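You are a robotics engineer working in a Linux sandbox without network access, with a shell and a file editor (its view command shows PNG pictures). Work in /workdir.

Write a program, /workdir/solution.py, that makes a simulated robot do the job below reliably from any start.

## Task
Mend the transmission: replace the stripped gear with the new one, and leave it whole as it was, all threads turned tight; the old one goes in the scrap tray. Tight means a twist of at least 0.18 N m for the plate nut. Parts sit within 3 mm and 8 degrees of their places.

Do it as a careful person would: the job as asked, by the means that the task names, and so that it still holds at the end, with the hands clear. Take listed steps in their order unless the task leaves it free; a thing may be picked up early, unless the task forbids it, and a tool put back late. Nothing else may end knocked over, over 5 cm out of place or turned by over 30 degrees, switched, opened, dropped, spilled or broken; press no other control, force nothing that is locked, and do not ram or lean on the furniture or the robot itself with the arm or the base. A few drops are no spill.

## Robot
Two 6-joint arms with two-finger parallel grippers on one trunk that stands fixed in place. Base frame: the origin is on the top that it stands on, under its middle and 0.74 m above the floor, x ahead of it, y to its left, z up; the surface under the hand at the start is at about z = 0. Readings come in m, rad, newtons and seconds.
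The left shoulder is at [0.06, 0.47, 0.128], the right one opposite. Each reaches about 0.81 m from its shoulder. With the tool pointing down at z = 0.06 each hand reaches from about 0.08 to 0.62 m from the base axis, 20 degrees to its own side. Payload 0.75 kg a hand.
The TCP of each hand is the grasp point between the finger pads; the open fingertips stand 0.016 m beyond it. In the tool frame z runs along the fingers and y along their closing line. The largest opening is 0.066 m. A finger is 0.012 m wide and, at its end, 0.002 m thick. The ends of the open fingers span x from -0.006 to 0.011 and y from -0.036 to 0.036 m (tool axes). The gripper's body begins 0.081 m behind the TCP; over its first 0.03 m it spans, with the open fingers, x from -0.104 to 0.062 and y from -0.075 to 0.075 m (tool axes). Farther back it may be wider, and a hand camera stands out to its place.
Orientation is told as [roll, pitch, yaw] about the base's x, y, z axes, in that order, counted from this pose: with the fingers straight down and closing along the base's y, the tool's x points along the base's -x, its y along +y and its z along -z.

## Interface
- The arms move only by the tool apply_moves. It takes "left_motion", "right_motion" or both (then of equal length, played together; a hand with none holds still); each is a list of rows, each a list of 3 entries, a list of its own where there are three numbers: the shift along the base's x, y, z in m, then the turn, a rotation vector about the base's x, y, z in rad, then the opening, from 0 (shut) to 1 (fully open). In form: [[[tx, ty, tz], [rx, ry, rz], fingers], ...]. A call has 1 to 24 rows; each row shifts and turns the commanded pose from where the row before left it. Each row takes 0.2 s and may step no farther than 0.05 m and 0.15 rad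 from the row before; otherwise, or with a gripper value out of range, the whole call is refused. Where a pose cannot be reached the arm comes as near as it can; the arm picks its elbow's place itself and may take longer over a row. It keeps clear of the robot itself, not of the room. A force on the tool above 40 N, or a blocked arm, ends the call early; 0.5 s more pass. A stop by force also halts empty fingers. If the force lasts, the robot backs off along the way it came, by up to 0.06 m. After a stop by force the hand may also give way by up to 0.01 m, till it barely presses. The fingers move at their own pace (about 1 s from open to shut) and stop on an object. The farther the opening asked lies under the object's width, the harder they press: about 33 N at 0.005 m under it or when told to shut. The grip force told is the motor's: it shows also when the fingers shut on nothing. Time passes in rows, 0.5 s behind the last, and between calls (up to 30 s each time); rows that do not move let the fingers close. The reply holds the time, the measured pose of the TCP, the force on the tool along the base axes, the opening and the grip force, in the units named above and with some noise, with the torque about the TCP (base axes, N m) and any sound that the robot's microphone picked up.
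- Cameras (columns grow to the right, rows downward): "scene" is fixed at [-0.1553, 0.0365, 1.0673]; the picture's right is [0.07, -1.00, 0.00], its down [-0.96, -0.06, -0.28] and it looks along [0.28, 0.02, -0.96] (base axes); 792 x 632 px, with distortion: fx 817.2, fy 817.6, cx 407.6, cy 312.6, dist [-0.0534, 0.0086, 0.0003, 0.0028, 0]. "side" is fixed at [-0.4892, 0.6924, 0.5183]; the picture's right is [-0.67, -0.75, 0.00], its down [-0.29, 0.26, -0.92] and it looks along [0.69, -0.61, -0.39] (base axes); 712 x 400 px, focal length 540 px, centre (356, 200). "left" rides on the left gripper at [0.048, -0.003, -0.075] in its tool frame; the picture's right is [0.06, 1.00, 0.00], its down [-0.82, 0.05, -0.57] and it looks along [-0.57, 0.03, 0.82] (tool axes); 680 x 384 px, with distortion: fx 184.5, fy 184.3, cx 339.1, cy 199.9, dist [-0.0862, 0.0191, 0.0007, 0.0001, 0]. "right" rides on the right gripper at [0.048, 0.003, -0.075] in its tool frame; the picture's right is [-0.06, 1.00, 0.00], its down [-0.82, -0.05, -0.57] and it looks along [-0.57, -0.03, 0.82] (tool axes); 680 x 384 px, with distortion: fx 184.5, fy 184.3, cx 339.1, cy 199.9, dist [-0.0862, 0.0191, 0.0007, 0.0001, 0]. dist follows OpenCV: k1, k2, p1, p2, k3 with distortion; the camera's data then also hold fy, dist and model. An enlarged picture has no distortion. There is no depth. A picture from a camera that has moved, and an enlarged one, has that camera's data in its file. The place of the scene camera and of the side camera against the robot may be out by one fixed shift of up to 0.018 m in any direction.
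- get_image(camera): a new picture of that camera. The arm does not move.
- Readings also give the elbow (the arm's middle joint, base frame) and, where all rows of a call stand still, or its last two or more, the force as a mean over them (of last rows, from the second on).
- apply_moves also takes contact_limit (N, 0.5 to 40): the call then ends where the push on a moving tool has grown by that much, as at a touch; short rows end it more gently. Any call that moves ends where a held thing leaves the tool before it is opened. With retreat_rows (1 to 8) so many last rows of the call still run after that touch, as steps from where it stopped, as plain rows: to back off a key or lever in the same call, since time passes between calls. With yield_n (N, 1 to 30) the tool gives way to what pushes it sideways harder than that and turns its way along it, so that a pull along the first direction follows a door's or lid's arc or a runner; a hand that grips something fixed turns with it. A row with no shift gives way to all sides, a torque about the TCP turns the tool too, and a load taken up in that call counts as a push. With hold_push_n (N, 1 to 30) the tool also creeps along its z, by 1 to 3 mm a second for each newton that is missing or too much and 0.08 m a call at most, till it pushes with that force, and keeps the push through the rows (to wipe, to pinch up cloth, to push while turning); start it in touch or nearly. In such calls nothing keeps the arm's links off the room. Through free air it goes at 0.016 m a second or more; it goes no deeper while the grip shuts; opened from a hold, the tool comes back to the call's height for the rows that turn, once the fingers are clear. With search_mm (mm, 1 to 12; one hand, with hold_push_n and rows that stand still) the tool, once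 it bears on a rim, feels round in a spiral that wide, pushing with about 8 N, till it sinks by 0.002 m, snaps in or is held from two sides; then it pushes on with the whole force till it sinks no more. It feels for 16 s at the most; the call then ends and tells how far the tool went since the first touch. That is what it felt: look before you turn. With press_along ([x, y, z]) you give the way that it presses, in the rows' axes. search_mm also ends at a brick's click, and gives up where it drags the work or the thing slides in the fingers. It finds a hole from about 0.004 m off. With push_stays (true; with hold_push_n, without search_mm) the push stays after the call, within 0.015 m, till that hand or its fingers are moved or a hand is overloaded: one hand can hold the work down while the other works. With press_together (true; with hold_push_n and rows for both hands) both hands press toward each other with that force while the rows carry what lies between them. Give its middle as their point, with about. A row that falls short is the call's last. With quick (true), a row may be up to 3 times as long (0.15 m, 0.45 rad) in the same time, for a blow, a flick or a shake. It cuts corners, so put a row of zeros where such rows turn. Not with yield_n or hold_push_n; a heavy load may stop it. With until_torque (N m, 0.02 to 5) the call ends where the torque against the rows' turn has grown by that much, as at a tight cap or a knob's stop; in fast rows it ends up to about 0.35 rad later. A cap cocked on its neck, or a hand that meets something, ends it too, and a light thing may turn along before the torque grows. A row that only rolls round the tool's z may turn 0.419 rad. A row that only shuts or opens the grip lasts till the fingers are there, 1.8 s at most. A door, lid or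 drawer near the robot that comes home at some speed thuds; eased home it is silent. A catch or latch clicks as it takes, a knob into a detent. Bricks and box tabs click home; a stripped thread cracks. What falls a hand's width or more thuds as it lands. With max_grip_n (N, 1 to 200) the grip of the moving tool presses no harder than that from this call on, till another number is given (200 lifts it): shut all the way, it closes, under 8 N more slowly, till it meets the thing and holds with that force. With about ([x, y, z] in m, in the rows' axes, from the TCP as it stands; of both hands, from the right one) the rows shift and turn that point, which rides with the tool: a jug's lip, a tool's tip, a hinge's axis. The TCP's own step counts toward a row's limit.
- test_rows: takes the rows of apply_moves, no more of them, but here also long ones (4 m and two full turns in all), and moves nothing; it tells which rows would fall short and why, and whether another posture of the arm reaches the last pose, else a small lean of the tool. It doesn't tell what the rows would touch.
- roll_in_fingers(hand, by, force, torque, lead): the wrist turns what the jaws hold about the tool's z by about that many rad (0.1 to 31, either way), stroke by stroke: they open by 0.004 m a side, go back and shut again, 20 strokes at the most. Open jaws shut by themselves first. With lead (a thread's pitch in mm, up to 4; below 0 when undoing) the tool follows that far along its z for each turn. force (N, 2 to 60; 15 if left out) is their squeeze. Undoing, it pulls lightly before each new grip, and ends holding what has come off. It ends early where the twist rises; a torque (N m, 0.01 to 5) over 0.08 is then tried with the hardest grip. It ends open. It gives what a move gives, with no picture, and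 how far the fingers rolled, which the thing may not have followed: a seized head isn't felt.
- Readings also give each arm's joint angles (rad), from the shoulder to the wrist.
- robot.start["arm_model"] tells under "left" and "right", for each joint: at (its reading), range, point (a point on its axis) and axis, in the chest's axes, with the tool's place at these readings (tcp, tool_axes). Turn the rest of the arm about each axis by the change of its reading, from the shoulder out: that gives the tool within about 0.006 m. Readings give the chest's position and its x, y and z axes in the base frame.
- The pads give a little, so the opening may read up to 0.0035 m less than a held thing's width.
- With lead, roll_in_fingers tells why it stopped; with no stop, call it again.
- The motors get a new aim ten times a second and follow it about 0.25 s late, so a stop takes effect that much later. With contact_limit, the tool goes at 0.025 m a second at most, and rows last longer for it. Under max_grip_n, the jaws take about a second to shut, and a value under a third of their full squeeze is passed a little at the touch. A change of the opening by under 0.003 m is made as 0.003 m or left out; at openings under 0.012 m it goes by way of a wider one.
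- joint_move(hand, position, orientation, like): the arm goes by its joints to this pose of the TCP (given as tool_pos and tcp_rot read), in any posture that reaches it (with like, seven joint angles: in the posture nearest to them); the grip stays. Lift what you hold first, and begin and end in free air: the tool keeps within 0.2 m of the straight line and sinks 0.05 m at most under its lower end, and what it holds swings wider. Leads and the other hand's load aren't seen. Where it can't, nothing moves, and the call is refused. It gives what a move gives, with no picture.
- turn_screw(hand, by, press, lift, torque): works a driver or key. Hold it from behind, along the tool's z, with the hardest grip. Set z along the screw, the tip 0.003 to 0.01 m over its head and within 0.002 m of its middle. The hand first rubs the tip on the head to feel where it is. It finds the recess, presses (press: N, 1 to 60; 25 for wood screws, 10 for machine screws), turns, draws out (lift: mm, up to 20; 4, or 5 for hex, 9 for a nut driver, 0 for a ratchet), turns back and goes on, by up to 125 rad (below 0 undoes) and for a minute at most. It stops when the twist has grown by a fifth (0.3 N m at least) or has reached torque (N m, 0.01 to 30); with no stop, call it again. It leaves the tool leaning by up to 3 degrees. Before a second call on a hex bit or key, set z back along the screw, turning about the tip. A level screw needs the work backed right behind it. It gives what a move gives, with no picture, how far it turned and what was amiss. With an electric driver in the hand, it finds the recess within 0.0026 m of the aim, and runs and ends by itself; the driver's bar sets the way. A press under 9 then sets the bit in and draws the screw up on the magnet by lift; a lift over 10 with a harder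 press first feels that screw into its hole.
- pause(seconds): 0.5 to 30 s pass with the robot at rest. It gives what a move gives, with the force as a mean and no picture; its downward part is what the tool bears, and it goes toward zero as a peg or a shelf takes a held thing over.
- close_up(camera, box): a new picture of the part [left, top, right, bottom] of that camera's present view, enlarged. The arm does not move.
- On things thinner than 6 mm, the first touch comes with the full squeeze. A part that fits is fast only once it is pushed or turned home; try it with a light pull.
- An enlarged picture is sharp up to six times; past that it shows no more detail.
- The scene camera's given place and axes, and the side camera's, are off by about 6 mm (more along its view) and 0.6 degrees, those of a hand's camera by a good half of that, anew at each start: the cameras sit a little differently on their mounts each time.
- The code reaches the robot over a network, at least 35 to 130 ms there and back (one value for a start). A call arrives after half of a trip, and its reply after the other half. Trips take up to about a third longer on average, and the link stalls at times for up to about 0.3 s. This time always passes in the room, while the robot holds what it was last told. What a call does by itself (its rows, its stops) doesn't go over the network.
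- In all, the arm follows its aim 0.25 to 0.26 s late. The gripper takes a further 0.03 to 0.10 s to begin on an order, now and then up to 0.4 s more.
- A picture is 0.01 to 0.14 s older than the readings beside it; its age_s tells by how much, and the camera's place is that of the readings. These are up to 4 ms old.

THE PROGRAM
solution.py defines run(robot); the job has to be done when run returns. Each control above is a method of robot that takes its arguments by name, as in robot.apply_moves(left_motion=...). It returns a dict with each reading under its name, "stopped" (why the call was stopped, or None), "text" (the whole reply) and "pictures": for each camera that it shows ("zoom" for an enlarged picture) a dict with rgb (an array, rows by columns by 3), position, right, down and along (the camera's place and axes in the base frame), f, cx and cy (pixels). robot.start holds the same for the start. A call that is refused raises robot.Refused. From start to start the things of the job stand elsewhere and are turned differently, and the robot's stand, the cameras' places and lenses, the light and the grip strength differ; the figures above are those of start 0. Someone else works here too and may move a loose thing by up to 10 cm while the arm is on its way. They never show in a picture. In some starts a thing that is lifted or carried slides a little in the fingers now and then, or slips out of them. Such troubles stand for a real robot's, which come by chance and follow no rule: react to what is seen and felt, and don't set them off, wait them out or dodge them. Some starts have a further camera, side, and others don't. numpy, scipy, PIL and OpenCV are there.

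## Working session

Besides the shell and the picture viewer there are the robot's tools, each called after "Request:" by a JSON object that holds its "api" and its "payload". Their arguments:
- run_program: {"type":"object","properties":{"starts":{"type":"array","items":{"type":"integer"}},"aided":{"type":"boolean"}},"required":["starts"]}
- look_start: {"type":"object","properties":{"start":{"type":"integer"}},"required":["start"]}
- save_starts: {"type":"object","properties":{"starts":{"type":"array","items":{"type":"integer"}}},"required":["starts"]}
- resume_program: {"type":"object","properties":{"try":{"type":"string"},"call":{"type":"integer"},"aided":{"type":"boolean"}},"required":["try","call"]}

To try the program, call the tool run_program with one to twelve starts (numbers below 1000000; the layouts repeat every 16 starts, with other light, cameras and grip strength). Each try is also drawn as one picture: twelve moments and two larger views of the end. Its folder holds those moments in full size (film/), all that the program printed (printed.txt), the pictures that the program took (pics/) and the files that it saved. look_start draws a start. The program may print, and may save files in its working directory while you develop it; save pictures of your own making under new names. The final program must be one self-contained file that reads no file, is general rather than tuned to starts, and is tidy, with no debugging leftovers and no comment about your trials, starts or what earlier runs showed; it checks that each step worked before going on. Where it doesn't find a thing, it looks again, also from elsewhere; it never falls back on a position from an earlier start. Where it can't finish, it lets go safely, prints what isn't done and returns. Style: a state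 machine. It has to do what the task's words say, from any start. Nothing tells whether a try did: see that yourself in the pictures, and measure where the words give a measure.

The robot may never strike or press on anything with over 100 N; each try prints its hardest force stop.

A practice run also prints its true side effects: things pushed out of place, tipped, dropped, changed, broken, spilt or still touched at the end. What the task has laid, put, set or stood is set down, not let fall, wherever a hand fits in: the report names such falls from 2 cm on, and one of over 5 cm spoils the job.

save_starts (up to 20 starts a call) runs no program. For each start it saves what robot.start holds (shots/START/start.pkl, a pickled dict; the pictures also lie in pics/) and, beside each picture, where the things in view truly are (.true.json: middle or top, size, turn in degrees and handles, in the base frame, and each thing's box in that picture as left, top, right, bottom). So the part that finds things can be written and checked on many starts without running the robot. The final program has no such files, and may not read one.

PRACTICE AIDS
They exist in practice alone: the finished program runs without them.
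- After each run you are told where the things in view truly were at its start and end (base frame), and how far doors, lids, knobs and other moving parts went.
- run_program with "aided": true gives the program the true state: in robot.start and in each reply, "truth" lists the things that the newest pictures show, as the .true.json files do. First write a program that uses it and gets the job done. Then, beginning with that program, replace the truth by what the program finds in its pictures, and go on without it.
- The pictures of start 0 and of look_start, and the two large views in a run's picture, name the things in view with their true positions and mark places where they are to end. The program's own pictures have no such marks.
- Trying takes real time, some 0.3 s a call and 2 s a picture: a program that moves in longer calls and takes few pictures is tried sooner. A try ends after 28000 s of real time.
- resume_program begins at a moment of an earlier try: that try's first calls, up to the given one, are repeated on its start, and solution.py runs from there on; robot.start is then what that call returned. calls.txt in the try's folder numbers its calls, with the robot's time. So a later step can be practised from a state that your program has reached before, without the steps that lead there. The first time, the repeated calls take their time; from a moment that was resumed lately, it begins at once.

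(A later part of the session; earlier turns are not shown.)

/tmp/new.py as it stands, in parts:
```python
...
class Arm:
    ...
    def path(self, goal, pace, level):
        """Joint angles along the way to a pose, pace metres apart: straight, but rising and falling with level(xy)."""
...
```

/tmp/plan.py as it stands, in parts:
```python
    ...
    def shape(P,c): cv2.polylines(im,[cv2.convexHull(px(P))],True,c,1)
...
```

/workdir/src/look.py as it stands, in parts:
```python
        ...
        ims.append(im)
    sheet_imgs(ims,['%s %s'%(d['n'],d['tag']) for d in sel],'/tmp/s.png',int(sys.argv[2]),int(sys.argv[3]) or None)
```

Request:
{"api": "run_program", "payload": {"starts": [180,187,188,189,190,191,192,193,194,195,196,197]}}

```text
start 180: the program ran to its end; ended at 1061 s after 811 calls; force stops 0; side effects: none; picture: runs/038_start180/film.png
truly, at the start (base frame, m): new gear middle [0.075, 0.309, 0.006], turned 80.0 degrees; brass pinion middle [0.14, 0.074, 0.094], turned -90.0 degrees; output gear middle [0.14, 0.036, 0.09], turned -90.0 degrees; bearing plate middle [0.14, 0.06, 0.112], turned -90.0 degrees; output pulley middle [0.14, 0.036, 0.126], turned -90.0 degrees; plate nut middle [0.14, 0.146, 0.127], turned -90.0 degrees; plate nut middle [0.14, -0.026, 0.127], turned -90.0 degrees; shaft keeper middle [0.14, 0.036, 0.144], turned -90.0 degrees; stripped gear middle [0.14, 0.074, 0.076], turned -90.0 degrees; scrap tray top [0.225, -0.22, 0.004], turned -90.0 degrees; leaflet middle [0.298, 0.283, 0.133], turned -88.0 degrees; scrap tray middle [0.225, -0.22, 0.013], turned -90.0 degrees; pine blank middle [0.4, -0.24, 0.01], turned 91.0 degrees; cordless driver middle [0.533, 0.187, 0.028], turned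 90.0 degrees; wood screw middle [0.57, -0.09, 0.076], turned to 0.0 degrees (shut 0.0, open 3240.0); pine blank middle [0.4, -0.35, 0.01], turned 83.0 degrees
truly, at the end (base frame, m): new gear middle [0.14, 0.073, 0.076], turned 90.0 degrees; brass pinion middle [0.14, 0.074, 0.094], turned -90.0 degrees; output gear middle [0.14, 0.036, 0.09], turned -90.0 degrees; bearing plate middle [0.14, 0.061, 0.112], turned -90.0 degrees; output pulley middle [0.14, 0.036, 0.126], turned -90.0 degrees; plate nut middle [0.14, 0.146, 0.127], turned 168.0 degrees; plate nut middle [0.14, -0.026, 0.127], turned 28.0 degrees; shaft keeper middle [0.14, 0.036, 0.144], turned -90.0 degrees; stripped gear middle [0.227, -0.222, 0.01], turned 123.0 degrees; scrap tray top [0.225, -0.22, 0.004], turned -90.0 degrees; leaflet middle [0.298, 0.283, 0.133], turned -88.0 degrees; scrap tray middle [0.225, -0.22, 0.013], turned -90.0 degrees; pine blank middle [0.4, -0.35, 0.01], turned 83.0 degrees; pine blank middle [0.4, -0.24, 0.01], turned 91.0 degrees; parts bin middle [0.207, -0.675, 0.045], turned 145.0 degrees
truly, parts that move: wood screw turns from 0 (shut) to 3240 (open) degrees: 0 at the start, 0 to 0 on the way, 0 at the end; cordless driver trigger slides from 0 (shut) to 7 (open) mm: -0 at the start, -0 to -0 on the way, -0 at the end
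The transmission is mended and the stripped gear lies in the scrap tray.
calls 812 real 1231 s

start 187: the program ran to its end; ended at 1148 s after 831 calls; force stops 0; side effects: none; picture: runs/038_start187/film.png
truly, at the start (base frame, m): new gear middle [0.007, 0.294, 0.006], turned -174.0 degrees; brass pinion middle [0.14, 0.074, 0.094], turned -90.0 degrees; output gear middle [0.14, 0.036, 0.09], turned -90.0 degrees; bearing plate middle [0.14, 0.06, 0.112], turned -90.0 degrees; output pulley middle [0.14, 0.036, 0.126], turned -90.0 degrees; plate nut middle [0.14, 0.146, 0.127], turned -90.0 degrees; plate nut middle [0.14, -0.026, 0.127], turned -90.0 degrees; shaft keeper middle [0.14, 0.036, 0.144], turned -90.0 degrees; stripped gear middle [0.14, 0.074, 0.076], turned -90.0 degrees; scrap tray top [0.225, -0.22, 0.004], turned -90.0 degrees; leaflet middle [0.309, 0.335, 0.133], turned -90.0 degrees; scrap tray middle [0.225, -0.22, 0.013], turned -90.0 degrees; pine blank middle [0.4, -0.24, 0.01], turned 91.0 degrees; driver chuck middle [0.45, 0.281, 0.028], turned to 0.0 degrees (shut 0.0, open 360.0); cordless driver middle [0.533, 0.187, 0.028], turned 90.0 degrees; wood screw middle [0.57, -0.09, 0.076], turned to 0.0 degrees (shut 0.0, open 3240.0)
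truly, at the end (base frame, m): new gear middle [0.14, 0.074, 0.076], turned -150.0 degrees; brass pinion middle [0.14, 0.074, 0.094], turned -90.0 degrees; output gear middle [0.14, 0.036, 0.09], turned -90.0 degrees; bearing plate middle [0.14, 0.06, 0.112], turned -90.0 degrees; output pulley middle [0.14, 0.036, 0.126], turned -90.0 degrees; plate nut middle [0.14, 0.146, 0.127], turned 154.0 degrees; plate nut middle [0.14, -0.026, 0.127], turned 22.0 degrees; shaft keeper middle [0.14, 0.036, 0.144], turned -92.0 degrees; stripped gear middle [0.226, -0.21, 0.01], turned 111.0 degrees; scrap tray top [0.225, -0.219, 0.004], turned -90.0 degrees; leaflet middle [0.309, 0.335, 0.133], turned -90.0 degrees; scrap tray middle [0.225, -0.219, 0.013], turned -90.0 degrees; pine blank middle [0.4, -0.35, 0.01], turned 83.0 degrees; pine blank middle [0.4, -0.24, 0.01], turned 91.0 degrees; driver chuck middle [0.45, 0.281, 0.028], turned to 0.0 degrees (shut 0.0, open 360.0); cordless driver trigger middle [0.496, 0.187, 0.028], slid to -0.0 (shut 0.0, open 0.007)
truly, parts that move: driver chuck turns from 0 (shut) to 360 (open) degrees: 0 at the start, 0 to 0 on the way, 0 at the end; wood screw turns from 0 (shut) to 3240 (open) degrees: 0 at the start, 0 to 0 on the way, 0 at the end; cordless driver trigger slides from 0 (shut) to 7 (open) mm: -0 at the start, -0 to -0 on the way, -0 at the end
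The transmission is mended and the stripped gear lies in the scrap tray.
calls 832 real 1417 s

start 188: the program ran to its end; ended at 1060 s after 805 calls; force stops 0; side effects: none; picture: runs/038_start188/film.png
truly, at the start (base frame, m): lower sleeve middle [0.14, 0.036, 0.077], turned -90.0 degrees; new gear middle [0.101, 0.264, 0.006], turned 128.0 degrees; brass pinion middle [0.14, 0.074, 0.094], turned -90.0 degrees; output gear middle [0.14, 0.036, 0.09], turned -90.0 degrees; bearing plate middle [0.14, 0.06, 0.112], turned -90.0 degrees; output pulley middle [0.14, 0.036, 0.126], turned -90.0 degrees; plate nut middle [0.14, 0.146, 0.127], turned -90.0 degrees; plate nut middle [0.14, -0.026, 0.127], turned -90.0 degrees; shaft keeper middle [0.14, 0.036, 0.144], turned -90.0 degrees; stripped gear middle [0.14, 0.074, 0.076], turned -90.0 degrees; scrap tray top [0.231, -0.002, 0.004], turned 93.0 degrees; leaflet middle [0.295, 0.298, 0.133], turned -91.0 degrees; scrap tray middle [0.231, -0.002, 0.013], turned 93.0 degrees; cordless driver trigger middle [0.496, 0.187, 0.028], slid to -0.0 (shut 0.0, open 0.007); cordless driver middle [0.533, 0.187, 0.028], turned 90.0 degrees; pine blank middle [0.4, -0.24, 0.01], turned 91.0 degrees
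truly, at the end (base frame, m): lower sleeve middle [0.14, 0.036, 0.077], turned -90.0 degrees; new gear middle [0.14, 0.073, 0.076], turned -150.0 degrees; brass pinion middle [0.14, 0.074, 0.094], turned -90.0 degrees; output gear middle [0.14, 0.036, 0.09], turned -90.0 degrees; bearing plate middle [0.14, 0.061, 0.112], turned -90.0 degrees; output pulley middle [0.14, 0.036, 0.126], turned -90.0 degrees; plate nut middle [0.14, 0.146, 0.127], turned 154.0 degrees; plate nut middle [0.14, -0.026, 0.127], turned 51.0 degrees; shaft keeper middle [0.14, 0.036, 0.144], turned -114.0 degrees; stripped gear middle [0.23, 0.0, 0.01], turned -28.0 degrees; scrap tray top [0.231, -0.001, 0.004], turned 93.0 degrees; leaflet middle [0.295, 0.298, 0.133], turned -91.0 degrees; pine blank middle [0.4, -0.35, 0.01], turned 83.0 degrees; pine blank middle [0.4, -0.24, 0.01], turned 91.0 degrees; scrap tray middle [0.231, -0.001, 0.013], turned 93.0 degrees; cordless driver trigger middle [0.496, 0.187, 0.028], slid to -0.0 (shut 0.0, open 0.007)
truly, parts that move: cordless driver trigger slides from 0 (shut) to 7 (open) mm: -0 at the start, -0 to -0 on the way, -0 at the end; wood screw turns from 0 (shut) to 3240 (open) degrees: 0 at the start, 0 to 0 on the way, 0 at the end
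The transmission is mended and the stripped gear lies in the scrap tray.
calls 806 real 1314 s

start 189: the program ran to its end; ended at 1130 s after 795 calls; force stops 0; side effects: none; picture: runs/038_start189/film.png
truly, at the start (base frame, m): new gear middle [0.066, 0.318, 0.006], turned 89.0 degrees; brass pinion middle [0.14, 0.074, 0.094], turned -90.0 degrees; output gear middle [0.14, 0.036, 0.09], turned -90.0 degrees; bearing plate middle [0.14, 0.06, 0.112], turned -90.0 degrees; output pulley middle [0.14, 0.036, 0.126], turned -90.0 degrees; plate nut middle [0.14, 0.146, 0.127], turned -90.0 degrees; plate nut middle [0.14, -0.026, 0.127], turned -90.0 degrees; shaft keeper middle [0.14, 0.036, 0.144], turned -90.0 degrees; stripped gear middle [0.14, 0.074, 0.076], turned -90.0 degrees; scrap tray top [0.225, -0.22, 0.004], turned -90.0 degrees; leaflet middle [0.294, 0.337, 0.133], turned -87.0 degrees; pine blank middle [0.4, -0.35, 0.01], turned 83.0 degrees; driver chuck middle [0.45, 0.281, 0.028], turned to 0.0 degrees (shut 0.0, open 360.0); wood block middle [0.226, -0.7, 0.039], turned -125.0 degrees; cordless driver middle [0.533, 0.187, 0.028], turned 90.0 degrees; parts bin middle [0.207, -0.675, 0.045], turned 145.0 degrees
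truly, at the end (base frame, m): new gear middle [0.14, 0.073, 0.076], turned 90.0 degrees; brass pinion middle [0.14, 0.074, 0.094], turned -90.0 degrees; output gear middle [0.14, 0.036, 0.09], turned -90.0 degrees; bearing plate middle [0.141, 0.061, 0.112], turned -90.0 degrees; output pulley middle [0.14, 0.036, 0.126], turned -90.0 degrees; plate nut middle [0.14, 0.146, 0.127], turned 164.0 degrees; plate nut middle [0.14, -0.026, 0.127], turned 23.0 degrees; shaft keeper middle [0.14, 0.036, 0.144], turned -90.0 degrees; stripped gear middle [0.225, -0.21, 0.01], turned 111.0 degrees; scrap tray top [0.225, -0.219, 0.004], turned -90.0 degrees; leaflet middle [0.294, 0.337, 0.133], turned -87.0 degrees; scrap tray middle [0.225, -0.219, 0.013], turned -90.0 degrees; pine blank middle [0.4, -0.35, 0.01], turned 83.0 degrees; pine blank middle [0.4, -0.24, 0.01], turned 91.0 degrees; wood block middle [0.177, -0.666, 0.023], turned -125.0 degrees; parts bin middle [0.207, -0.675, 0.045], turned 145.0 degrees
truly, parts that move: driver chuck turns from 0 (shut) to 360 (open) degrees: 0 at the start, 0 to 0 on the way, 0 at the end; wood screw turns from 0 (shut) to 3240 (open) degrees: 0 at the start, 0 to 0 on the way, 0 at the end; cordless driver trigger slides from 0 (shut) to 7 (open) mm: -0 at the start, -0 to -0 on the way, -0 at the end; wood screw turns from 0 (shut) to 3240 (open) degrees: 0 at the start, 0 to 0 on the way, 0 at the end; wood screw turns from 0 (shut) to 3240 (open) degrees: 0 at the start, 0 to 0 on the way, 0 at the end
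The transmission is mended and the stripped gear lies in the scrap tray.
calls 796 real 1383 s

start 190: the program ran to its end; ended at 1088 s after 788 calls; force stops 0; side effects: none; picture: runs/038_start190/film.png
truly, at the start (base frame, m): lower sleeve middle [0.14, 0.036, 0.077], turned -90.0 degrees; new gear middle [0.088, 0.27, 0.006], turned 91.0 degrees; brass pinion middle [0.14, 0.074, 0.094], turned -90.0 degrees; output gear middle [0.14, 0.036, 0.09], turned -90.0 degrees; bearing plate middle [0.14, 0.06, 0.112], turned -90.0 degrees; output pulley middle [0.14, 0.036, 0.126], turned -90.0 degrees; plate nut middle [0.14, 0.146, 0.127], turned -90.0 degrees; plate nut middle [0.14, -0.026, 0.127], turned -90.0 degrees; shaft keeper middle [0.14, 0.036, 0.144], turned -90.0 degrees; stripped gear middle [0.14, 0.074, 0.076], turned -90.0 degrees; scrap tray top [0.225, -0.22, 0.004], turned -90.0 degrees; leaflet middle [0.295, 0.309, 0.133], turned -93.0 degrees; scrap tray middle [0.225, -0.22, 0.013], turned -90.0 degrees; pine blank middle [0.4, -0.24, 0.01], turned 91.0 degrees; cordless driver trigger middle [0.496, 0.187, 0.028], slid to -0.0 (shut 0.0, open 0.007); driver chuck middle [0.45, 0.281, 0.028], turned to 0.0 degrees (shut 0.0, open 360.0)
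truly, at the end (base frame, m): lower sleeve middle [0.14, 0.036, 0.077], turned -90.0 degrees; new gear middle [0.14, 0.073, 0.076], turned 90.0 degrees; brass pinion middle [0.14, 0.073, 0.094], turned -90.0 degrees; output gear middle [0.14, 0.036, 0.09], turned -89.0 degrees; bearing plate middle [0.14, 0.06, 0.112], turned -90.0 degrees; output pulley middle [0.14, 0.036, 0.126], turned -89.0 degrees; plate nut middle [0.14, 0.146, 0.127], turned 152.0 degrees; plate nut middle [0.14, -0.026, 0.127], turned 0.0 degrees; shaft keeper middle [0.14, 0.036, 0.144], turned -89.0 degrees; stripped gear middle [0.226, -0.219, 0.01], turned 118.0 degrees; scrap tray top [0.226, -0.219, 0.004], turned -90.0 degrees; leaflet middle [0.295, 0.309, 0.133], turned -93.0 degrees; scrap tray middle [0.226, -0.219, 0.013], turned -90.0 degrees; pine blank middle [0.4, -0.24, 0.01], turned 91.0 degrees; pine blank middle [0.4, -0.35, 0.01], turned 83.0 degrees; driver chuck middle [0.45, 0.281, 0.028], turned to 0.0 degrees (shut 0.0, open 360.0)
truly, parts that move: cordless driver trigger slides from 0 (shut) to 7 (open) mm: -0 at the start, -0 to -0 on the way, -0 at the end; driver chuck turns from 0 (shut) to 360 (open) degrees: 0 at the start, 0 to 0 on the way, 0 at the end; wood screw turns from 0 (shut) to 3240 (open) degrees: 0 at the start, 0 to 0 on the way, 0 at the end
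park: the right arm was stopped: stopped in row 2 (right hand): the held thing left the tool; the commanded pose is now the measured one
The transmission is mended and the stripped gear lies in the scrap tray.
calls 789 real 1307 s

start 191: the program ran to its end; ended at 1081 s after 822 calls; force stops 0; side effects: none; picture: runs/038_start191/film.png
truly, at the start (base frame, m): lower sleeve middle [0.14, 0.036, 0.077], turned -90.0 degrees; new gear middle [0.027, 0.19, 0.006], turned -70.0 degrees; brass pinion middle [0.14, 0.074, 0.094], turned -90.0 degrees; output gear middle [0.14, 0.036, 0.09], turned -90.0 degrees; bearing plate middle [0.14, 0.06, 0.112], turned -90.0 degrees; output pulley middle [0.14, 0.036, 0.126], turned -90.0 degrees; plate nut middle [0.14, 0.146, 0.127], turned -90.0 degrees; plate nut middle [0.14, -0.026, 0.127], turned -90.0 degrees; shaft keeper middle [0.14, 0.036, 0.144], turned -90.0 degrees; stripped gear middle [0.14, 0.074, 0.076], turned -90.0 degrees; scrap tray top [0.225, -0.22, 0.004], turned -90.0 degrees; leaflet middle [0.301, 0.257, 0.133], turned -90.0 degrees; scrap tray middle [0.225, -0.22, 0.013], turned -90.0 degrees; pine blank middle [0.4, -0.24, 0.01], turned 91.0 degrees; wood screw middle [0.57, -0.09, 0.076], turned to 0.0 degrees (shut 0.0, open 3240.0); cordless driver middle [0.533, 0.187, 0.028], turned 90.0 degrees
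truly, at the end (base frame, m): lower sleeve middle [0.14, 0.036, 0.077], turned -90.0 degrees; new gear middle [0.14, 0.074, 0.076], turned -30.0 degrees; brass pinion middle [0.14, 0.074, 0.094], turned -90.0 degrees; output gear middle [0.14, 0.036, 0.09], turned -90.0 degrees; bearing plate middle [0.14, 0.059, 0.112], turned -90.0 degrees; output pulley middle [0.14, 0.036, 0.126], turned -90.0 degrees; plate nut middle [0.14, 0.146, 0.127], turned 162.0 degrees; plate nut middle [0.14, -0.026, 0.127], turned 17.0 degrees; shaft keeper middle [0.14, 0.036, 0.144], turned -91.0 degrees; stripped gear middle [0.225, -0.212, 0.01], turned 119.0 degrees; scrap tray top [0.225, -0.22, 0.004], turned -90.0 degrees; leaflet middle [0.301, 0.257, 0.133], turned -90.0 degrees; scrap tray middle [0.225, -0.22, 0.013], turned -90.0 degrees; pine blank middle [0.4, -0.35, 0.01], turned 83.0 degrees; pine blank middle [0.4, -0.24, 0.01], turned 91.0 degrees; cordless driver middle [0.533, 0.187, 0.028], turned 90.0 degrees
truly, parts that move: wood screw turns from 0 (shut) to 3240 (open) degrees: 0 at the start, 0 to 0 on the way, 0 at the end; wood screw turns from 0 (shut) to 3240 (open) degrees: 0 at the start, 0 to 0 on the way, 0 at the end; wood screw turns from 0 (shut) to 3240 (open) degrees: 0 at the start, 0 to 0 on the way, 0 at the end
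The transmission is mended and the stripped gear lies in the scrap tray.
calls 823 real 1294 s

start 192: the program ran to its end; ended at 1095 s after 796 calls; force stops 0; side effects: none; picture: runs/038_start192/film.png
truly, at the start (base frame, m): lower sleeve middle [0.14, 0.036, 0.077], turned -90.0 degrees; new gear middle [-0.012, 0.256, 0.006], turned -105.0 degrees; brass pinion middle [0.14, 0.074, 0.094], turned -90.0 degrees; output gear middle [0.14, 0.036, 0.09], turned -90.0 degrees; bearing plate middle [0.14, 0.06, 0.112], turned -90.0 degrees; output pulley middle [0.14, 0.036, 0.126], turned -90.0 degrees; plate nut middle [0.14, 0.146, 0.127], turned -90.0 degrees; plate nut middle [0.14, -0.026, 0.127], turned -90.0 degrees; shaft keeper middle [0.14, 0.036, 0.144], turned -90.0 degrees; stripped gear middle [0.14, 0.074, 0.076], turned -90.0 degrees; scrap tray top [0.225, -0.22, 0.004], turned -90.0 degrees; leaflet middle [0.307, 0.302, 0.133], turned -91.0 degrees; scrap tray middle [0.225, -0.22, 0.013], turned -90.0 degrees; cordless driver trigger middle [0.496, 0.187, 0.028], slid to -0.0 (shut 0.0, open 0.007); cordless driver middle [0.533, 0.188, 0.028], turned 90.0 degrees; pine blank middle [0.4, -0.24, 0.01], turned 91.0 degrees
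truly, at the end (base frame, m): lower sleeve middle [0.14, 0.035, 0.077], turned -90.0 degrees; new gear middle [0.14, 0.074, 0.076], turned -90.0 degrees; brass pinion middle [0.14, 0.074, 0.094], turned -90.0 degrees; output gear middle [0.14, 0.036, 0.09], turned -90.0 degrees; bearing plate middle [0.14, 0.061, 0.112], turned -90.0 degrees; output pulley middle [0.14, 0.036, 0.126], turned -91.0 degrees; plate nut middle [0.14, 0.146, 0.127], turned 139.0 degrees; plate nut middle [0.14, -0.026, 0.127], turned 27.0 degrees; shaft keeper middle [0.14, 0.036, 0.144], turned -90.0 degrees; stripped gear middle [0.226, -0.208, 0.01], turned 109.0 degrees; scrap tray top [0.226, -0.219, 0.004], turned -90.0 degrees; leaflet middle [0.307, 0.302, 0.133], turned -91.0 degrees; scrap tray middle [0.226, -0.219, 0.013], turned -90.0 degrees; pine blank middle [0.4, -0.35, 0.01], turned 83.0 degrees; pine blank middle [0.4, -0.24, 0.01], turned 91.0 degrees; parts bin middle [0.207, -0.675, 0.045], turned 145.0 degrees
truly, parts that move: cordless driver trigger slides from 0 (shut) to 7 (open) mm: -0 at the start, -0 to -0 on the way, -0 at the end
The transmission is mended and the stripped gear lies in the scrap tray.
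calls 797 real 1353 s

start 193: the program ran to its end; ended at 1073 s after 814 calls; force stops 0; side effects: none; picture: runs/038_start193/film.png
truly, at the start (base frame, m): new gear middle [0.131, 0.242, 0.006], turned -10.0 degrees; brass pinion middle [0.14, 0.074, 0.094], turned -90.0 degrees; output gear middle [0.14, 0.036, 0.09], turned -90.0 degrees; bearing plate middle [0.14, 0.06, 0.112], turned -90.0 degrees; output pulley middle [0.14, 0.036, 0.126], turned -90.0 degrees; plate nut middle [0.14, 0.146, 0.127], turned -90.0 degrees; plate nut middle [0.14, -0.026, 0.127], turned -90.0 degrees; shaft keeper middle [0.14, 0.036, 0.144], turned -90.0 degrees; stripped gear middle [0.14, 0.074, 0.076], turned -90.0 degrees; scrap tray top [0.225, -0.22, 0.004], turned -90.0 degrees; leaflet middle [0.292, 0.328, 0.133], turned -90.0 degrees; scrap tray middle [0.225, -0.22, 0.013], turned -90.0 degrees; pine blank middle [0.4, -0.24, 0.01], turned 91.0 degrees; cordless driver middle [0.533, 0.188, 0.028], turned 90.0 degrees; wood screw middle [0.57, -0.09, 0.076], turned to 0.0 degrees (shut 0.0, open 3240.0); pine blank middle [0.4, -0.35, 0.01], turned 83.0 degrees
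truly, at the end (base frame, m): new gear middle [0.14, 0.074, 0.076], turned 90.0 degrees; brass pinion middle [0.14, 0.073, 0.094], turned -90.0 degrees; output gear middle [0.14, 0.036, 0.09], turned 90.0 degrees; bearing plate middle [0.139, 0.06, 0.112], turned -90.0 degrees; output pulley middle [0.14, 0.036, 0.126], turned -90.0 degrees; plate nut middle [0.14, 0.146, 0.127], turned 154.0 degrees; plate nut middle [0.14, -0.026, 0.127], turned 23.0 degrees; shaft keeper middle [0.14, 0.036, 0.144], turned -90.0 degrees; stripped gear middle [0.225, -0.208, 0.01], turned 110.0 degrees; scrap tray top [0.226, -0.219, 0.004], turned -90.0 degrees; leaflet middle [0.292, 0.328, 0.133], turned -90.0 degrees; scrap tray middle [0.226, -0.219, 0.013], turned -90.0 degrees; pine blank middle [0.4, -0.35, 0.01], turned 83.0 degrees; pine blank middle [0.4, -0.24, 0.01], turned 91.0 degrees; parts bin middle [0.207, -0.675, 0.045], turned 145.0 degrees
truly, parts that move: wood screw turns from 0 (shut) to 3240 (open) degrees: 0 at the start, 0 to 0 on the way, 0 at the end; cordless driver trigger slides from 0 (shut) to 7 (open) mm: -0 at the start, -0 to -0 on the way, -0 at the end
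pick_up: the output gear is not where it lay
The transmission is mended and the stripped gear lies in the scrap tray.
calls 815 real 1233 s

start 194: the program ran to its end; ended at 1101 s after 849 calls; force stops 0; side effects: none; picture: runs/038_start194/film.png
truly, at the start (base frame, m): new gear middle [0.023, 0.311, 0.006], turned -24.0 degrees; brass pinion middle [0.14, 0.074, 0.094], turned -90.0 degrees; output gear middle [0.14, 0.036, 0.09], turned -90.0 degrees; bearing plate middle [0.14, 0.06, 0.112], turned -90.0 degrees; output pulley middle [0.14, 0.036, 0.126], turned -90.0 degrees; plate nut middle [0.14, 0.146, 0.127], turned -90.0 degrees; plate nut middle [0.14, -0.026, 0.127], turned -90.0 degrees; shaft keeper middle [0.14, 0.036, 0.144], turned -90.0 degrees; stripped gear middle [0.14, 0.074, 0.076], turned -90.0 degrees; scrap tray top [0.225, -0.22, 0.004], turned -90.0 degrees; leaflet middle [0.284, 0.321, 0.133], turned -91.0 degrees; scrap tray middle [0.225, -0.22, 0.013], turned -90.0 degrees; pine blank middle [0.4, -0.24, 0.01], turned 91.0 degrees; cordless driver middle [0.533, 0.187, 0.028], turned 90.0 degrees; pine blank middle [0.4, -0.35, 0.01], turned 83.0 degrees; drill battery pack middle [0.61, 0.165, 0.039], turned 90.0 degrees
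truly, at the end (base frame, m): new gear middle [0.14, 0.074, 0.076], turned -30.0 degrees; brass pinion middle [0.14, 0.074, 0.094], turned -90.0 degrees; output gear middle [0.14, 0.036, 0.09], turned -90.0 degrees; bearing plate middle [0.14, 0.06, 0.112], turned -90.0 degrees; output pulley middle [0.14, 0.036, 0.126], turned -90.0 degrees; plate nut middle [0.14, 0.146, 0.127], turned 160.0 degrees; plate nut middle [0.14, -0.026, 0.127], turned 17.0 degrees; shaft keeper middle [0.14, 0.036, 0.144], turned -91.0 degrees; stripped gear middle [0.225, -0.219, 0.01], turned 110.0 degrees; scrap tray top [0.226, -0.219, 0.004], turned -90.0 degrees; leaflet middle [0.284, 0.321, 0.133], turned -91.0 degrees; scrap tray middle [0.226, -0.219, 0.013], turned -90.0 degrees; pine blank middle [0.4, -0.35, 0.01], turned 83.0 degrees; pine blank middle [0.4, -0.24, 0.01], turned 91.0 degrees; wood block middle [0.177, -0.666, 0.023], turned -125.0 degrees; parts bin middle [0.207, -0.675, 0.045], turned 145.0 degrees
check_seat: the new gear is not on its seat
The transmission is mended and the stripped gear lies in the scrap tray.
calls 850 real 1279 s

start 195: the program ran to its end; ended at 1066 s after 780 calls; force stops 0; side effects: none; picture: runs/038_start195/film.png
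truly, at the start (base frame, m): lower sleeve middle [0.14, 0.036, 0.077], turned -90.0 degrees; new gear middle [0.077, 0.296, 0.006], turned 34.0 degrees; brass pinion middle [0.14, 0.074, 0.094], turned -90.0 degrees; output gear middle [0.14, 0.036, 0.09], turned -90.0 degrees; bearing plate middle [0.14, 0.06, 0.112], turned -90.0 degrees; output pulley middle [0.14, 0.036, 0.126], turned -90.0 degrees; plate nut middle [0.14, 0.146, 0.127], turned -90.0 degrees; plate nut middle [0.14, -0.026, 0.127], turned -90.0 degrees; shaft keeper middle [0.14, 0.036, 0.144], turned -90.0 degrees; stripped gear middle [0.14, 0.074, 0.076], turned -90.0 degrees; scrap tray top [0.225, -0.22, 0.004], turned -90.0 degrees; leaflet middle [0.29, 0.317, 0.133], turned -87.0 degrees; pine blank middle [0.4, -0.35, 0.01], turned 83.0 degrees; cordless driver trigger middle [0.496, 0.187, 0.028], slid to -0.0 (shut 0.0, open 0.007); driver chuck middle [0.45, 0.281, 0.028], turned to 0.0 degrees (shut 0.0, open 360.0); cordless driver middle [0.533, 0.187, 0.028], turned 90.0 degrees
truly, at the end (base frame, m): lower sleeve middle [0.14, 0.036, 0.077], turned -90.0 degrees; new gear middle [0.14, 0.074, 0.076], turned 30.0 degrees; brass pinion middle [0.14, 0.073, 0.094], turned -90.0 degrees; output gear middle [0.14, 0.036, 0.09], turned -90.0 degrees; bearing plate middle [0.14, 0.06, 0.112], turned -90.0 degrees; output pulley middle [0.14, 0.036, 0.126], turned -90.0 degrees; plate nut middle [0.14, 0.146, 0.127], turned 153.0 degrees; plate nut middle [0.14, -0.026, 0.127], turned 11.0 degrees; shaft keeper middle [0.14, 0.036, 0.144], turned -88.0 degrees; stripped gear middle [0.228, -0.213, 0.01], turned 109.0 degrees; scrap tray top [0.225, -0.219, 0.004], turned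 -90.0 degrees; leaflet middle [0.29, 0.317, 0.133], turned -87.0 degrees; scrap tray middle [0.225, -0.219, 0.013], turned -90.0 degrees; pine blank middle [0.4, -0.35, 0.01], turned 83.0 degrees; pine blank middle [0.4, -0.24, 0.01], turned 91.0 degrees; driver chuck middle [0.45, 0.281, 0.028], turned to 0.0 degrees (shut 0.0, open 360.0)
truly, parts that move: cordless driver trigger slides from 0 (shut) to 7 (open) mm: -0 at the start, -0 to -0 on the way, -0 at the end; driver chuck turns from 0 (shut) to 360 (open) degrees: 0 at the start, 0 to 0 on the way, 0 at the end; wood screw turns from 0 (shut) to 3240 (open) degrees: 0 at the start, 0 to 0 on the way, 0 at the end
The transmission is mended and the stripped gear lies in the scrap tray.
calls 781 real 1281 s

start 196: the program ran to its end; ended at 1164 s after 843 calls; force stops 0; side effects: none; picture: runs/038_start196/film.png
truly, at the start (base frame, m): lower sleeve middle [0.14, 0.036, 0.077], turned -90.0 degrees; new gear middle [0.075, 0.309, 0.006], turned 80.0 degrees; brass pinion middle [0.14, 0.074, 0.094], turned -90.0 degrees; output gear middle [0.14, 0.036, 0.09], turned -90.0 degrees; bearing plate middle [0.14, 0.06, 0.112], turned -90.0 degrees; output pulley middle [0.14, 0.036, 0.126], turned -90.0 degrees; plate nut middle [0.14, 0.146, 0.127], turned -90.0 degrees; plate nut middle [0.14, -0.026, 0.127], turned -90.0 degrees; shaft keeper middle [0.14, 0.036, 0.144], turned -90.0 degrees; stripped gear middle [0.14, 0.074, 0.076], turned -90.0 degrees; scrap tray top [0.225, -0.22, 0.004], turned -90.0 degrees; leaflet middle [0.298, 0.283, 0.133], turned -88.0 degrees; scrap tray middle [0.225, -0.22, 0.013], turned -90.0 degrees; pine blank middle [0.4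, -0.24, 0.01], turned 91.0 degrees; cordless driver middle [0.533, 0.187, 0.028], turned 90.0 degrees; wood screw middle [0.57, -0.09, 0.076], turned to 0.0 degrees (shut 0.0, open 3240.0)
truly, at the end (base frame, m): lower sleeve middle [0.14, 0.036, 0.077], turned -90.0 degrees; new gear middle [0.14, 0.073, 0.076], turned 90.0 degrees; brass pinion middle [0.14, 0.074, 0.094], turned -90.0 degrees; output gear middle [0.14, 0.036, 0.09], turned -90.0 degrees; bearing plate middle [0.14, 0.06, 0.112], turned -90.0 degrees; output pulley middle [0.14, 0.036, 0.126], turned -90.0 degrees; plate nut middle [0.14, 0.146, 0.127], turned -134.0 degrees; plate nut middle [0.14, -0.026, 0.127], turned 23.0 degrees; shaft keeper middle [0.14, 0.036, 0.144], turned -90.0 degrees; stripped gear middle [0.227, -0.211, 0.01], turned 118.0 degrees; scrap tray top [0.225, -0.22, 0.004], turned -90.0 degrees; leaflet middle [0.298, 0.283, 0.133], turned -88.0 degrees; scrap tray middle [0.225, -0.22, 0.013], turned -90.0 degrees; pine blank middle [0.4, -0.35, 0.01], turned 83.0 degrees; pine blank middle [0.4, -0.24, 0.01], turned 91.0 degrees; parts bin middle [0.207, -0.675, 0.045], turned 145.0 degrees
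truly, parts that move: wood screw turns from 0 (shut) to 3240 (open) degrees: 0 at the start, 0 to 0 on the way, 0 at the end
park: the left arm was stopped: stopped in row 6 (left hand): the held thing left the tool; the commanded pose is now the measured one
The transmission is mended and the stripped gear lies in the scrap tray.
calls 844 real 1310 s

start 197: the program ran to its end; ended at 1144 s after 865 calls; force stops 0; side effects: none; picture: runs/038_start197/film.png
truly, at the start (base frame, m): lower sleeve middle [0.14, 0.036, 0.077], turned -90.0 degrees; new gear middle [0.008, 0.297, 0.006], turned -91.0 degrees; brass pinion middle [0.14, 0.074, 0.094], turned -90.0 degrees; output gear middle [0.14, 0.036, 0.09], turned -90.0 degrees; bearing plate middle [0.14, 0.06, 0.112], turned -90.0 degrees; output pulley middle [0.14, 0.036, 0.126], turned -90.0 degrees; plate nut middle [0.14, 0.146, 0.127], turned -90.0 degrees; plate nut middle [0.14, -0.026, 0.127], turned -90.0 degrees; shaft keeper middle [0.14, 0.036, 0.144], turned -90.0 degrees; stripped gear middle [0.14, 0.074, 0.076], turned -90.0 degrees; scrap tray top [0.225, -0.22, 0.004], turned -90.0 degrees; leaflet middle [0.299, 0.317, 0.133], turned -89.0 degrees; scrap tray middle [0.225, -0.22, 0.013], turned -90.0 degrees; pine blank middle [0.4, -0.24, 0.01], turned 91.0 degrees; cordless driver trigger middle [0.496, 0.187, 0.028], slid to -0.0 (shut 0.0, open 0.007); driver chuck middle [0.45, 0.281, 0.028], turned to 0.0 degrees (shut 0.0, open 360.0)
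truly, at the end (base frame, m): lower sleeve middle [0.14, 0.036, 0.077], turned -90.0 degrees; new gear middle [0.14, 0.074, 0.076], turned -90.0 degrees; brass pinion middle [0.14, 0.073, 0.094], turned -90.0 degrees; output gear middle [0.14, 0.036, 0.09], turned -90.0 degrees; bearing plate middle [0.141, 0.059, 0.112], turned -90.0 degrees; output pulley middle [0.14, 0.036, 0.126], turned -90.0 degrees; plate nut middle [0.14, 0.146, 0.127], turned 155.0 degrees; plate nut middle [0.14, -0.026, 0.127], turned 16.0 degrees; shaft keeper middle [0.14, 0.036, 0.144], turned -91.0 degrees; stripped gear middle [0.227, -0.211, 0.01], turned 118.0 degrees; scrap tray top [0.225, -0.22, 0.004], turned -90.0 degrees; leaflet middle [0.299, 0.317, 0.133], turned -89.0 degrees; scrap tray middle [0.225, -0.22, 0.013], turned -90.0 degrees; pine blank middle [0.4, -0.35, 0.01], turned 83.0 degrees; pine blank middle [0.4, -0.24, 0.01], turned 91.0 degrees; driver chuck middle [0.45, 0.281, 0.028], turned to 0.0 degrees (shut 0.0, open 360.0)
truly, parts that move: cordless driver trigger slides from 0 (shut) to 7 (open) mm: -0 at the start, -0 to -0 on the way, -0 at the end; driver chuck turns from 0 (shut) to 360 (open) degrees: 0 at the start, 0 to 0 on the way, 0 at the end
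fit: the right arm was stopped: stopped in row 5 (right hand): the held thing left the tool; the commanded pose is now the measured one
pick_up: the plate is not where it lay
The transmission is mended and the stripped gear lies in the scrap tray.
calls 866 real 1383 s
```

```bash
cd /workdir && cp -r src /tmp/src_038 && grep joint_move runs/037_start180/calls.txt | tr '\n' ';'; echo; ls runs/037_start180/pics | wc -l; ls runs/037_start180/pics | sed -n '100,104p'; grep -n -B8 -A14 '!!!!!' runs/038_start194/log.txt | cut -c1-190; python3 src/stats.py 038 | cut -c1-150
```

```text
1 0.8 s joint_move;4 3.9 s joint_move;312 421.3 s joint_move;329 438.0 s joint_move;352 461.6 s joint_move;372 481.9 s joint_move;486 603.0 s joint_move;741 925.7 s joint_move;824 1067.1 s joint_move;
332
313_zoom.png
326_zoom.json
326_zoom.png
331_zoom.json
331_zoom.png
457-413 l slide_down<fit t536 [144.8  71.2  92.9] [  -0.3    0.1 -105.9] load [144.9  71.7  73.7] [ -0.2  -0.  -30.4] lag [ 0.  -1.2  2. ] F [0.5, -1.4, 1.5] Mz 0.01 w 0.0514 33.1 
458-414 l slide_down<fit t537 [145.   70.6  88.5] [  -0.2   -0.  -105.9] load [145.1  71.1  69.3] [ -0.3  -0.1 -30.4] lag [-0.2 -0.5 -0.6] F [-0.1, -0.7, 11.1] Mz 0.01 w 0.0514 32.4 
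459-===== 414 press_home new gear
460-415 l set_fingers<let_go<press_home t539 [146.1  71.4  88.7] [  -0.3    0.1 -106. ] load [146.1  71.9  69.6] [ -0.2   0.  -30.5] lag [ 0.1 -3.5  8.6] F [-0.3, -2.6, -0.6] Mz -0.02 w 0.06
461-===== 415 check_seat new gear
462-416 l check_seat t540 [146.   72.  114.7] [  -0.3    0.2 -106. ] lag [ 1.2 -3.8 14.4] F [-0.3, 0.6, -3.9] Mz 0.02 w 0.0644 0.0 
463-417     sight_fixed  True share 0.71 n 128 strain 1.5 fits 9 1.8s moved [-0.1  0.   0.1] [-0.    0.04  0.03]
464-418     foot_on_rig new gear False share 0.26 n 30 strain 0.9 fits 13 2.4s proud None [ 0.6  0.  89.6]
465:!!!!! 418 check_seat the new gear is not on its seat
466-===== 418 recover new gear
467-419 l rise<recover t543 [148.   73.5 189. ] [   0.3    0.1 -106.1] lag [-0.5 -2.1 16.1] F [1.1, -0.4, -3.9] Mz -0.01 w 0.0644 0.0 
468-===== 419 choose new gear
469-===== 419 find new gear
470-420 l travel<find t544 [145.7  72.7 190.3] [ -0.1  -0.  -90.6] lag [-2.3 -4.3  6.9] F [-0.7, 5.3, -3.1] Mz -0.02 w 0.0644 0.1 
471-421     sight_fixed  True share 0.74 n 244 strain 0.1 fits 1 0.0s moved [-0.1  0.1  0.2] [ 0.01 -0.    0.04]
472-422     foot_on_rig new gear True share 0.97 n 212 strain 0.9 fits 1 0.7s proud 0.1 [ 0.   0.2 89.4]
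473-===== 422 choose new gear
474-===== 422 grip_on_rig new gear
475-423 l travel<grip_on_rig t545 [144.9  70.7 190.9] [  0.1  -0.  -90.2] lag [-0.6 -3.5  6.1] F [-1.3, 6.8, -1.9] Mz 0.0 w 0.0644 0.1 
476-424     sight_fixed  True share 0.82 n 244 strain 0.2 fits 1 0.0s moved [-0.  -0.1  0. ] [-0.   -0.03 -0.03]
477-425     foot_on_rig new gear True share 0.98 n 214 strain 1.1 fits 1 1.2s proud 0.4 [-0.1  0.2 89.4]
478-426 l grip_on_rig t548 [143.7  70.5 103. ] [ -0.3  -0.1 -90.5] lag [ 0.4 -0.5  1.7] F [0.3, -1.5, 2.7] Mz -0.03 w 0.0644 0.1 
479-427     sight_fixed  True share 0.82 n 159 strain 1.7 fits 1 0.0s moved [ 0.   0.1 -0.2] [-0.03  0.09  0.09]
038_start180 peak 27 settles 94 fit(j/b): rit:1/1 | tight 9:0.37 11:0.40 | proud -0.3 -0.5 -0.9 -0.1 0.6 0.2 -0.5 -0.7 0.6
038_start187 peak 28 settles 110 fit(j/b): ker:1/0 | tight 9:0.37 11:0.35 | proud -0.1 -0.5 -0.4 0.1 0.3 -0.3 -0.2 -0.3 0.4
038_start188 peak 27 settles 84 fit(j/b): ker:1/0 | tight 9:0.37 11:0.37 | proud -0.0 -0.6 -0.6 -0.2 -0.1 0.0 -0.9 -0.0 0.6
038_start189 peak 25 settles 77 fit(j/b):  | tight 9:0.36 11:0.42 | proud -0.2 -0.8 -0.6 -0.7 -0.2 -0.1 -1.1 -1.0 0.3
038_start190 peak 23 settles 89 fit(j/b):  | tight 10:0.40 11:0.39 | proud -0.1 -0.3 -0.4 -0.2 0.3 -0.1 -0.5 -0.4 0.6
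      284 park  row 2 (right hand): the held thing left the
038_start191 peak 30 settles 117 fit(j/b): rit:1/1 | tight 9:0.37 11:0.38 | proud -0.1 -0.5 -0.4 0.2 -0.3 -0.2 -0.1 -1.0 -0.1
038_start192 peak 23 settles 102 fit(j/b):  | tight 9:0.38 11:0.37 | proud -0.1 -0.4 -0.5 0.1 0.5 -0.6 0.1 -0.5 0.7
038_start193 peak 24 settles 103 fit(j/b): ker:1/0 | tight 9:0.41 11:0.39 | proud -0.0 -0.2 -0.3 -0.1 0.4 -0.5 -0.6 -1.1 0.1
      455 pick_up the output gear is not where it lay
038_start194 peak 28 settles 105 fit(j/b):  | tight 10:0.37 11:0.36 | proud None -0.2 -0.0 -0.5 0.1 -0.1 -0.3 -0.0 -0.9 -0.0
      418 check_seat the new gear is not on its seat
038_start195 peak 22 settles 82 fit(j/b):  | tight 9:0.38 11:0.36 | proud -0.1 -0.4 -1.1 0.3 -0.5 -0.6 0.1 -0.7 0.2
038_start196 peak 26 settles 96 fit(j/b): rit:1/1 | tight 9:0.35 11:0.36 | proud -0.2 -0.3 -0.5 0.1 -0.3 -0.4 -0.8 -0.3 0.7
      93 park  row 6 (left hand): the held thing left the to
038_start197 peak 25 settles 114 fit(j/b):  | tight 9:0.36 11:0.36 | proud -0.2 -0.3 -0.6 0.0 -0.1 -1.0 0.3 -0.7 0.3
      542 fit  row 5 (right hand): the held thing left the 
      555 pick_up the plate is not where it lay
```

```bash
cd /workdir && sed -n '296,392p' runs/037_start180/calls.txt | awk '{printf "%s:%s:%s ", $1,$2,substr($4,1,5)}'; python3 - <<'EOF'
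import cv2,glob,numpy as np,os
fs=[f for f in sorted(glob.glob('/workdir/runs/037_start180/pics/*.png')) if 294<=int(os.path.basename(f)[:3])<=392]
ims=[]
for f in fs:
    im=cv2.imread(f); s=min(250/im.shape[1],190/im.shape[0]); im=cv2.resize(im,None,fx=s,fy=s,interpolation=cv2.INTER_AREA)
    c=np.zeros((190,250,3),np.uint8); c[:im.shape[0],:im.shape[1]]=im
    cv2.putText(c,os.path.basename(f)[:3],(2,14),0,0.5,(0,255,255),1); ims.append(c)
while len(ims)%6: ims.append(np.zeros((190,250,3),np.uint8))
cv2.imwrite('/tmp/s.png',np.vstack([np.hstack(ims[i:i+6]) for i in range(0,len(ims),6)]))
EOF
```

```text
296:400.1:apply 297:401.7:apply 298:401.8:close 299:403.9:apply 300:406.7:apply 301:406.8:close 302:408.9:apply 303:409.0:close 304:410.2:apply 305:411.0:apply 306:413.2:apply 307:414.4:apply 308:416.3:apply 309:417.7:apply 310:419.2:apply 311:420.6:apply 312:421.3:joint 313:422.6:apply 314:422.6:close 315:422.7:close 316:424.0:apply 317:424.1:close 318:424.1:close 319:426.3:apply 320:426.4:close 321:427.5:apply 322:428.3:apply 323:429.0:apply 324:431.1:apply 325:432.8:apply 326:434.1:apply 327:435.9:apply 328:437.2:apply 329:438.0:joint 330:439.3:apply 331:439.3:close 332:439.4:close 333:440.7:apply 334:440.7:close 335:440.8:close 336:443.0:apply 337:443.0:close 338:444.2:apply 339:444.9:apply 340:447.0:apply 341:448.1:apply 342:449.3:apply 343:450.5:apply 344:451.6:apply 345:452.8:apply 346:453.9:apply 347:455.1:apply 348:457.1:apply 349:458.5:apply 350:460.1:apply 351:460.8:apply 352:461.6:joint 353:462.9:apply 354:463.0:close 355:463.0:close 356:464.3:apply 357:464.4:close 358:464.4:close 359:466.8:apply 360:466.9:close 361:468.1:apply 362:468.8:apply 363:470.5:apply 364:471.7:apply 365:472.9:apply 366:474.0:apply 367:475.2:apply 368:477.0:apply 369:478.4:apply 370:479.9:apply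 371:481.1:apply 372:481.9:joint 373:483.1:apply 374:483.1:close 375:483.2:close 376:484.5:apply 377:484.6:close 378:484.6:close 379:486.8:apply 380:486.9:close 381:488.0:apply 382:488.8:apply 383:490.9:apply 384:492.0:apply 385:493.2:apply 386:494.3:apply 387:495.5:apply 388:496.6:apply 389:497.8:apply 390:499.0:apply 391:500.1:apply 392:501.1:apply 
```

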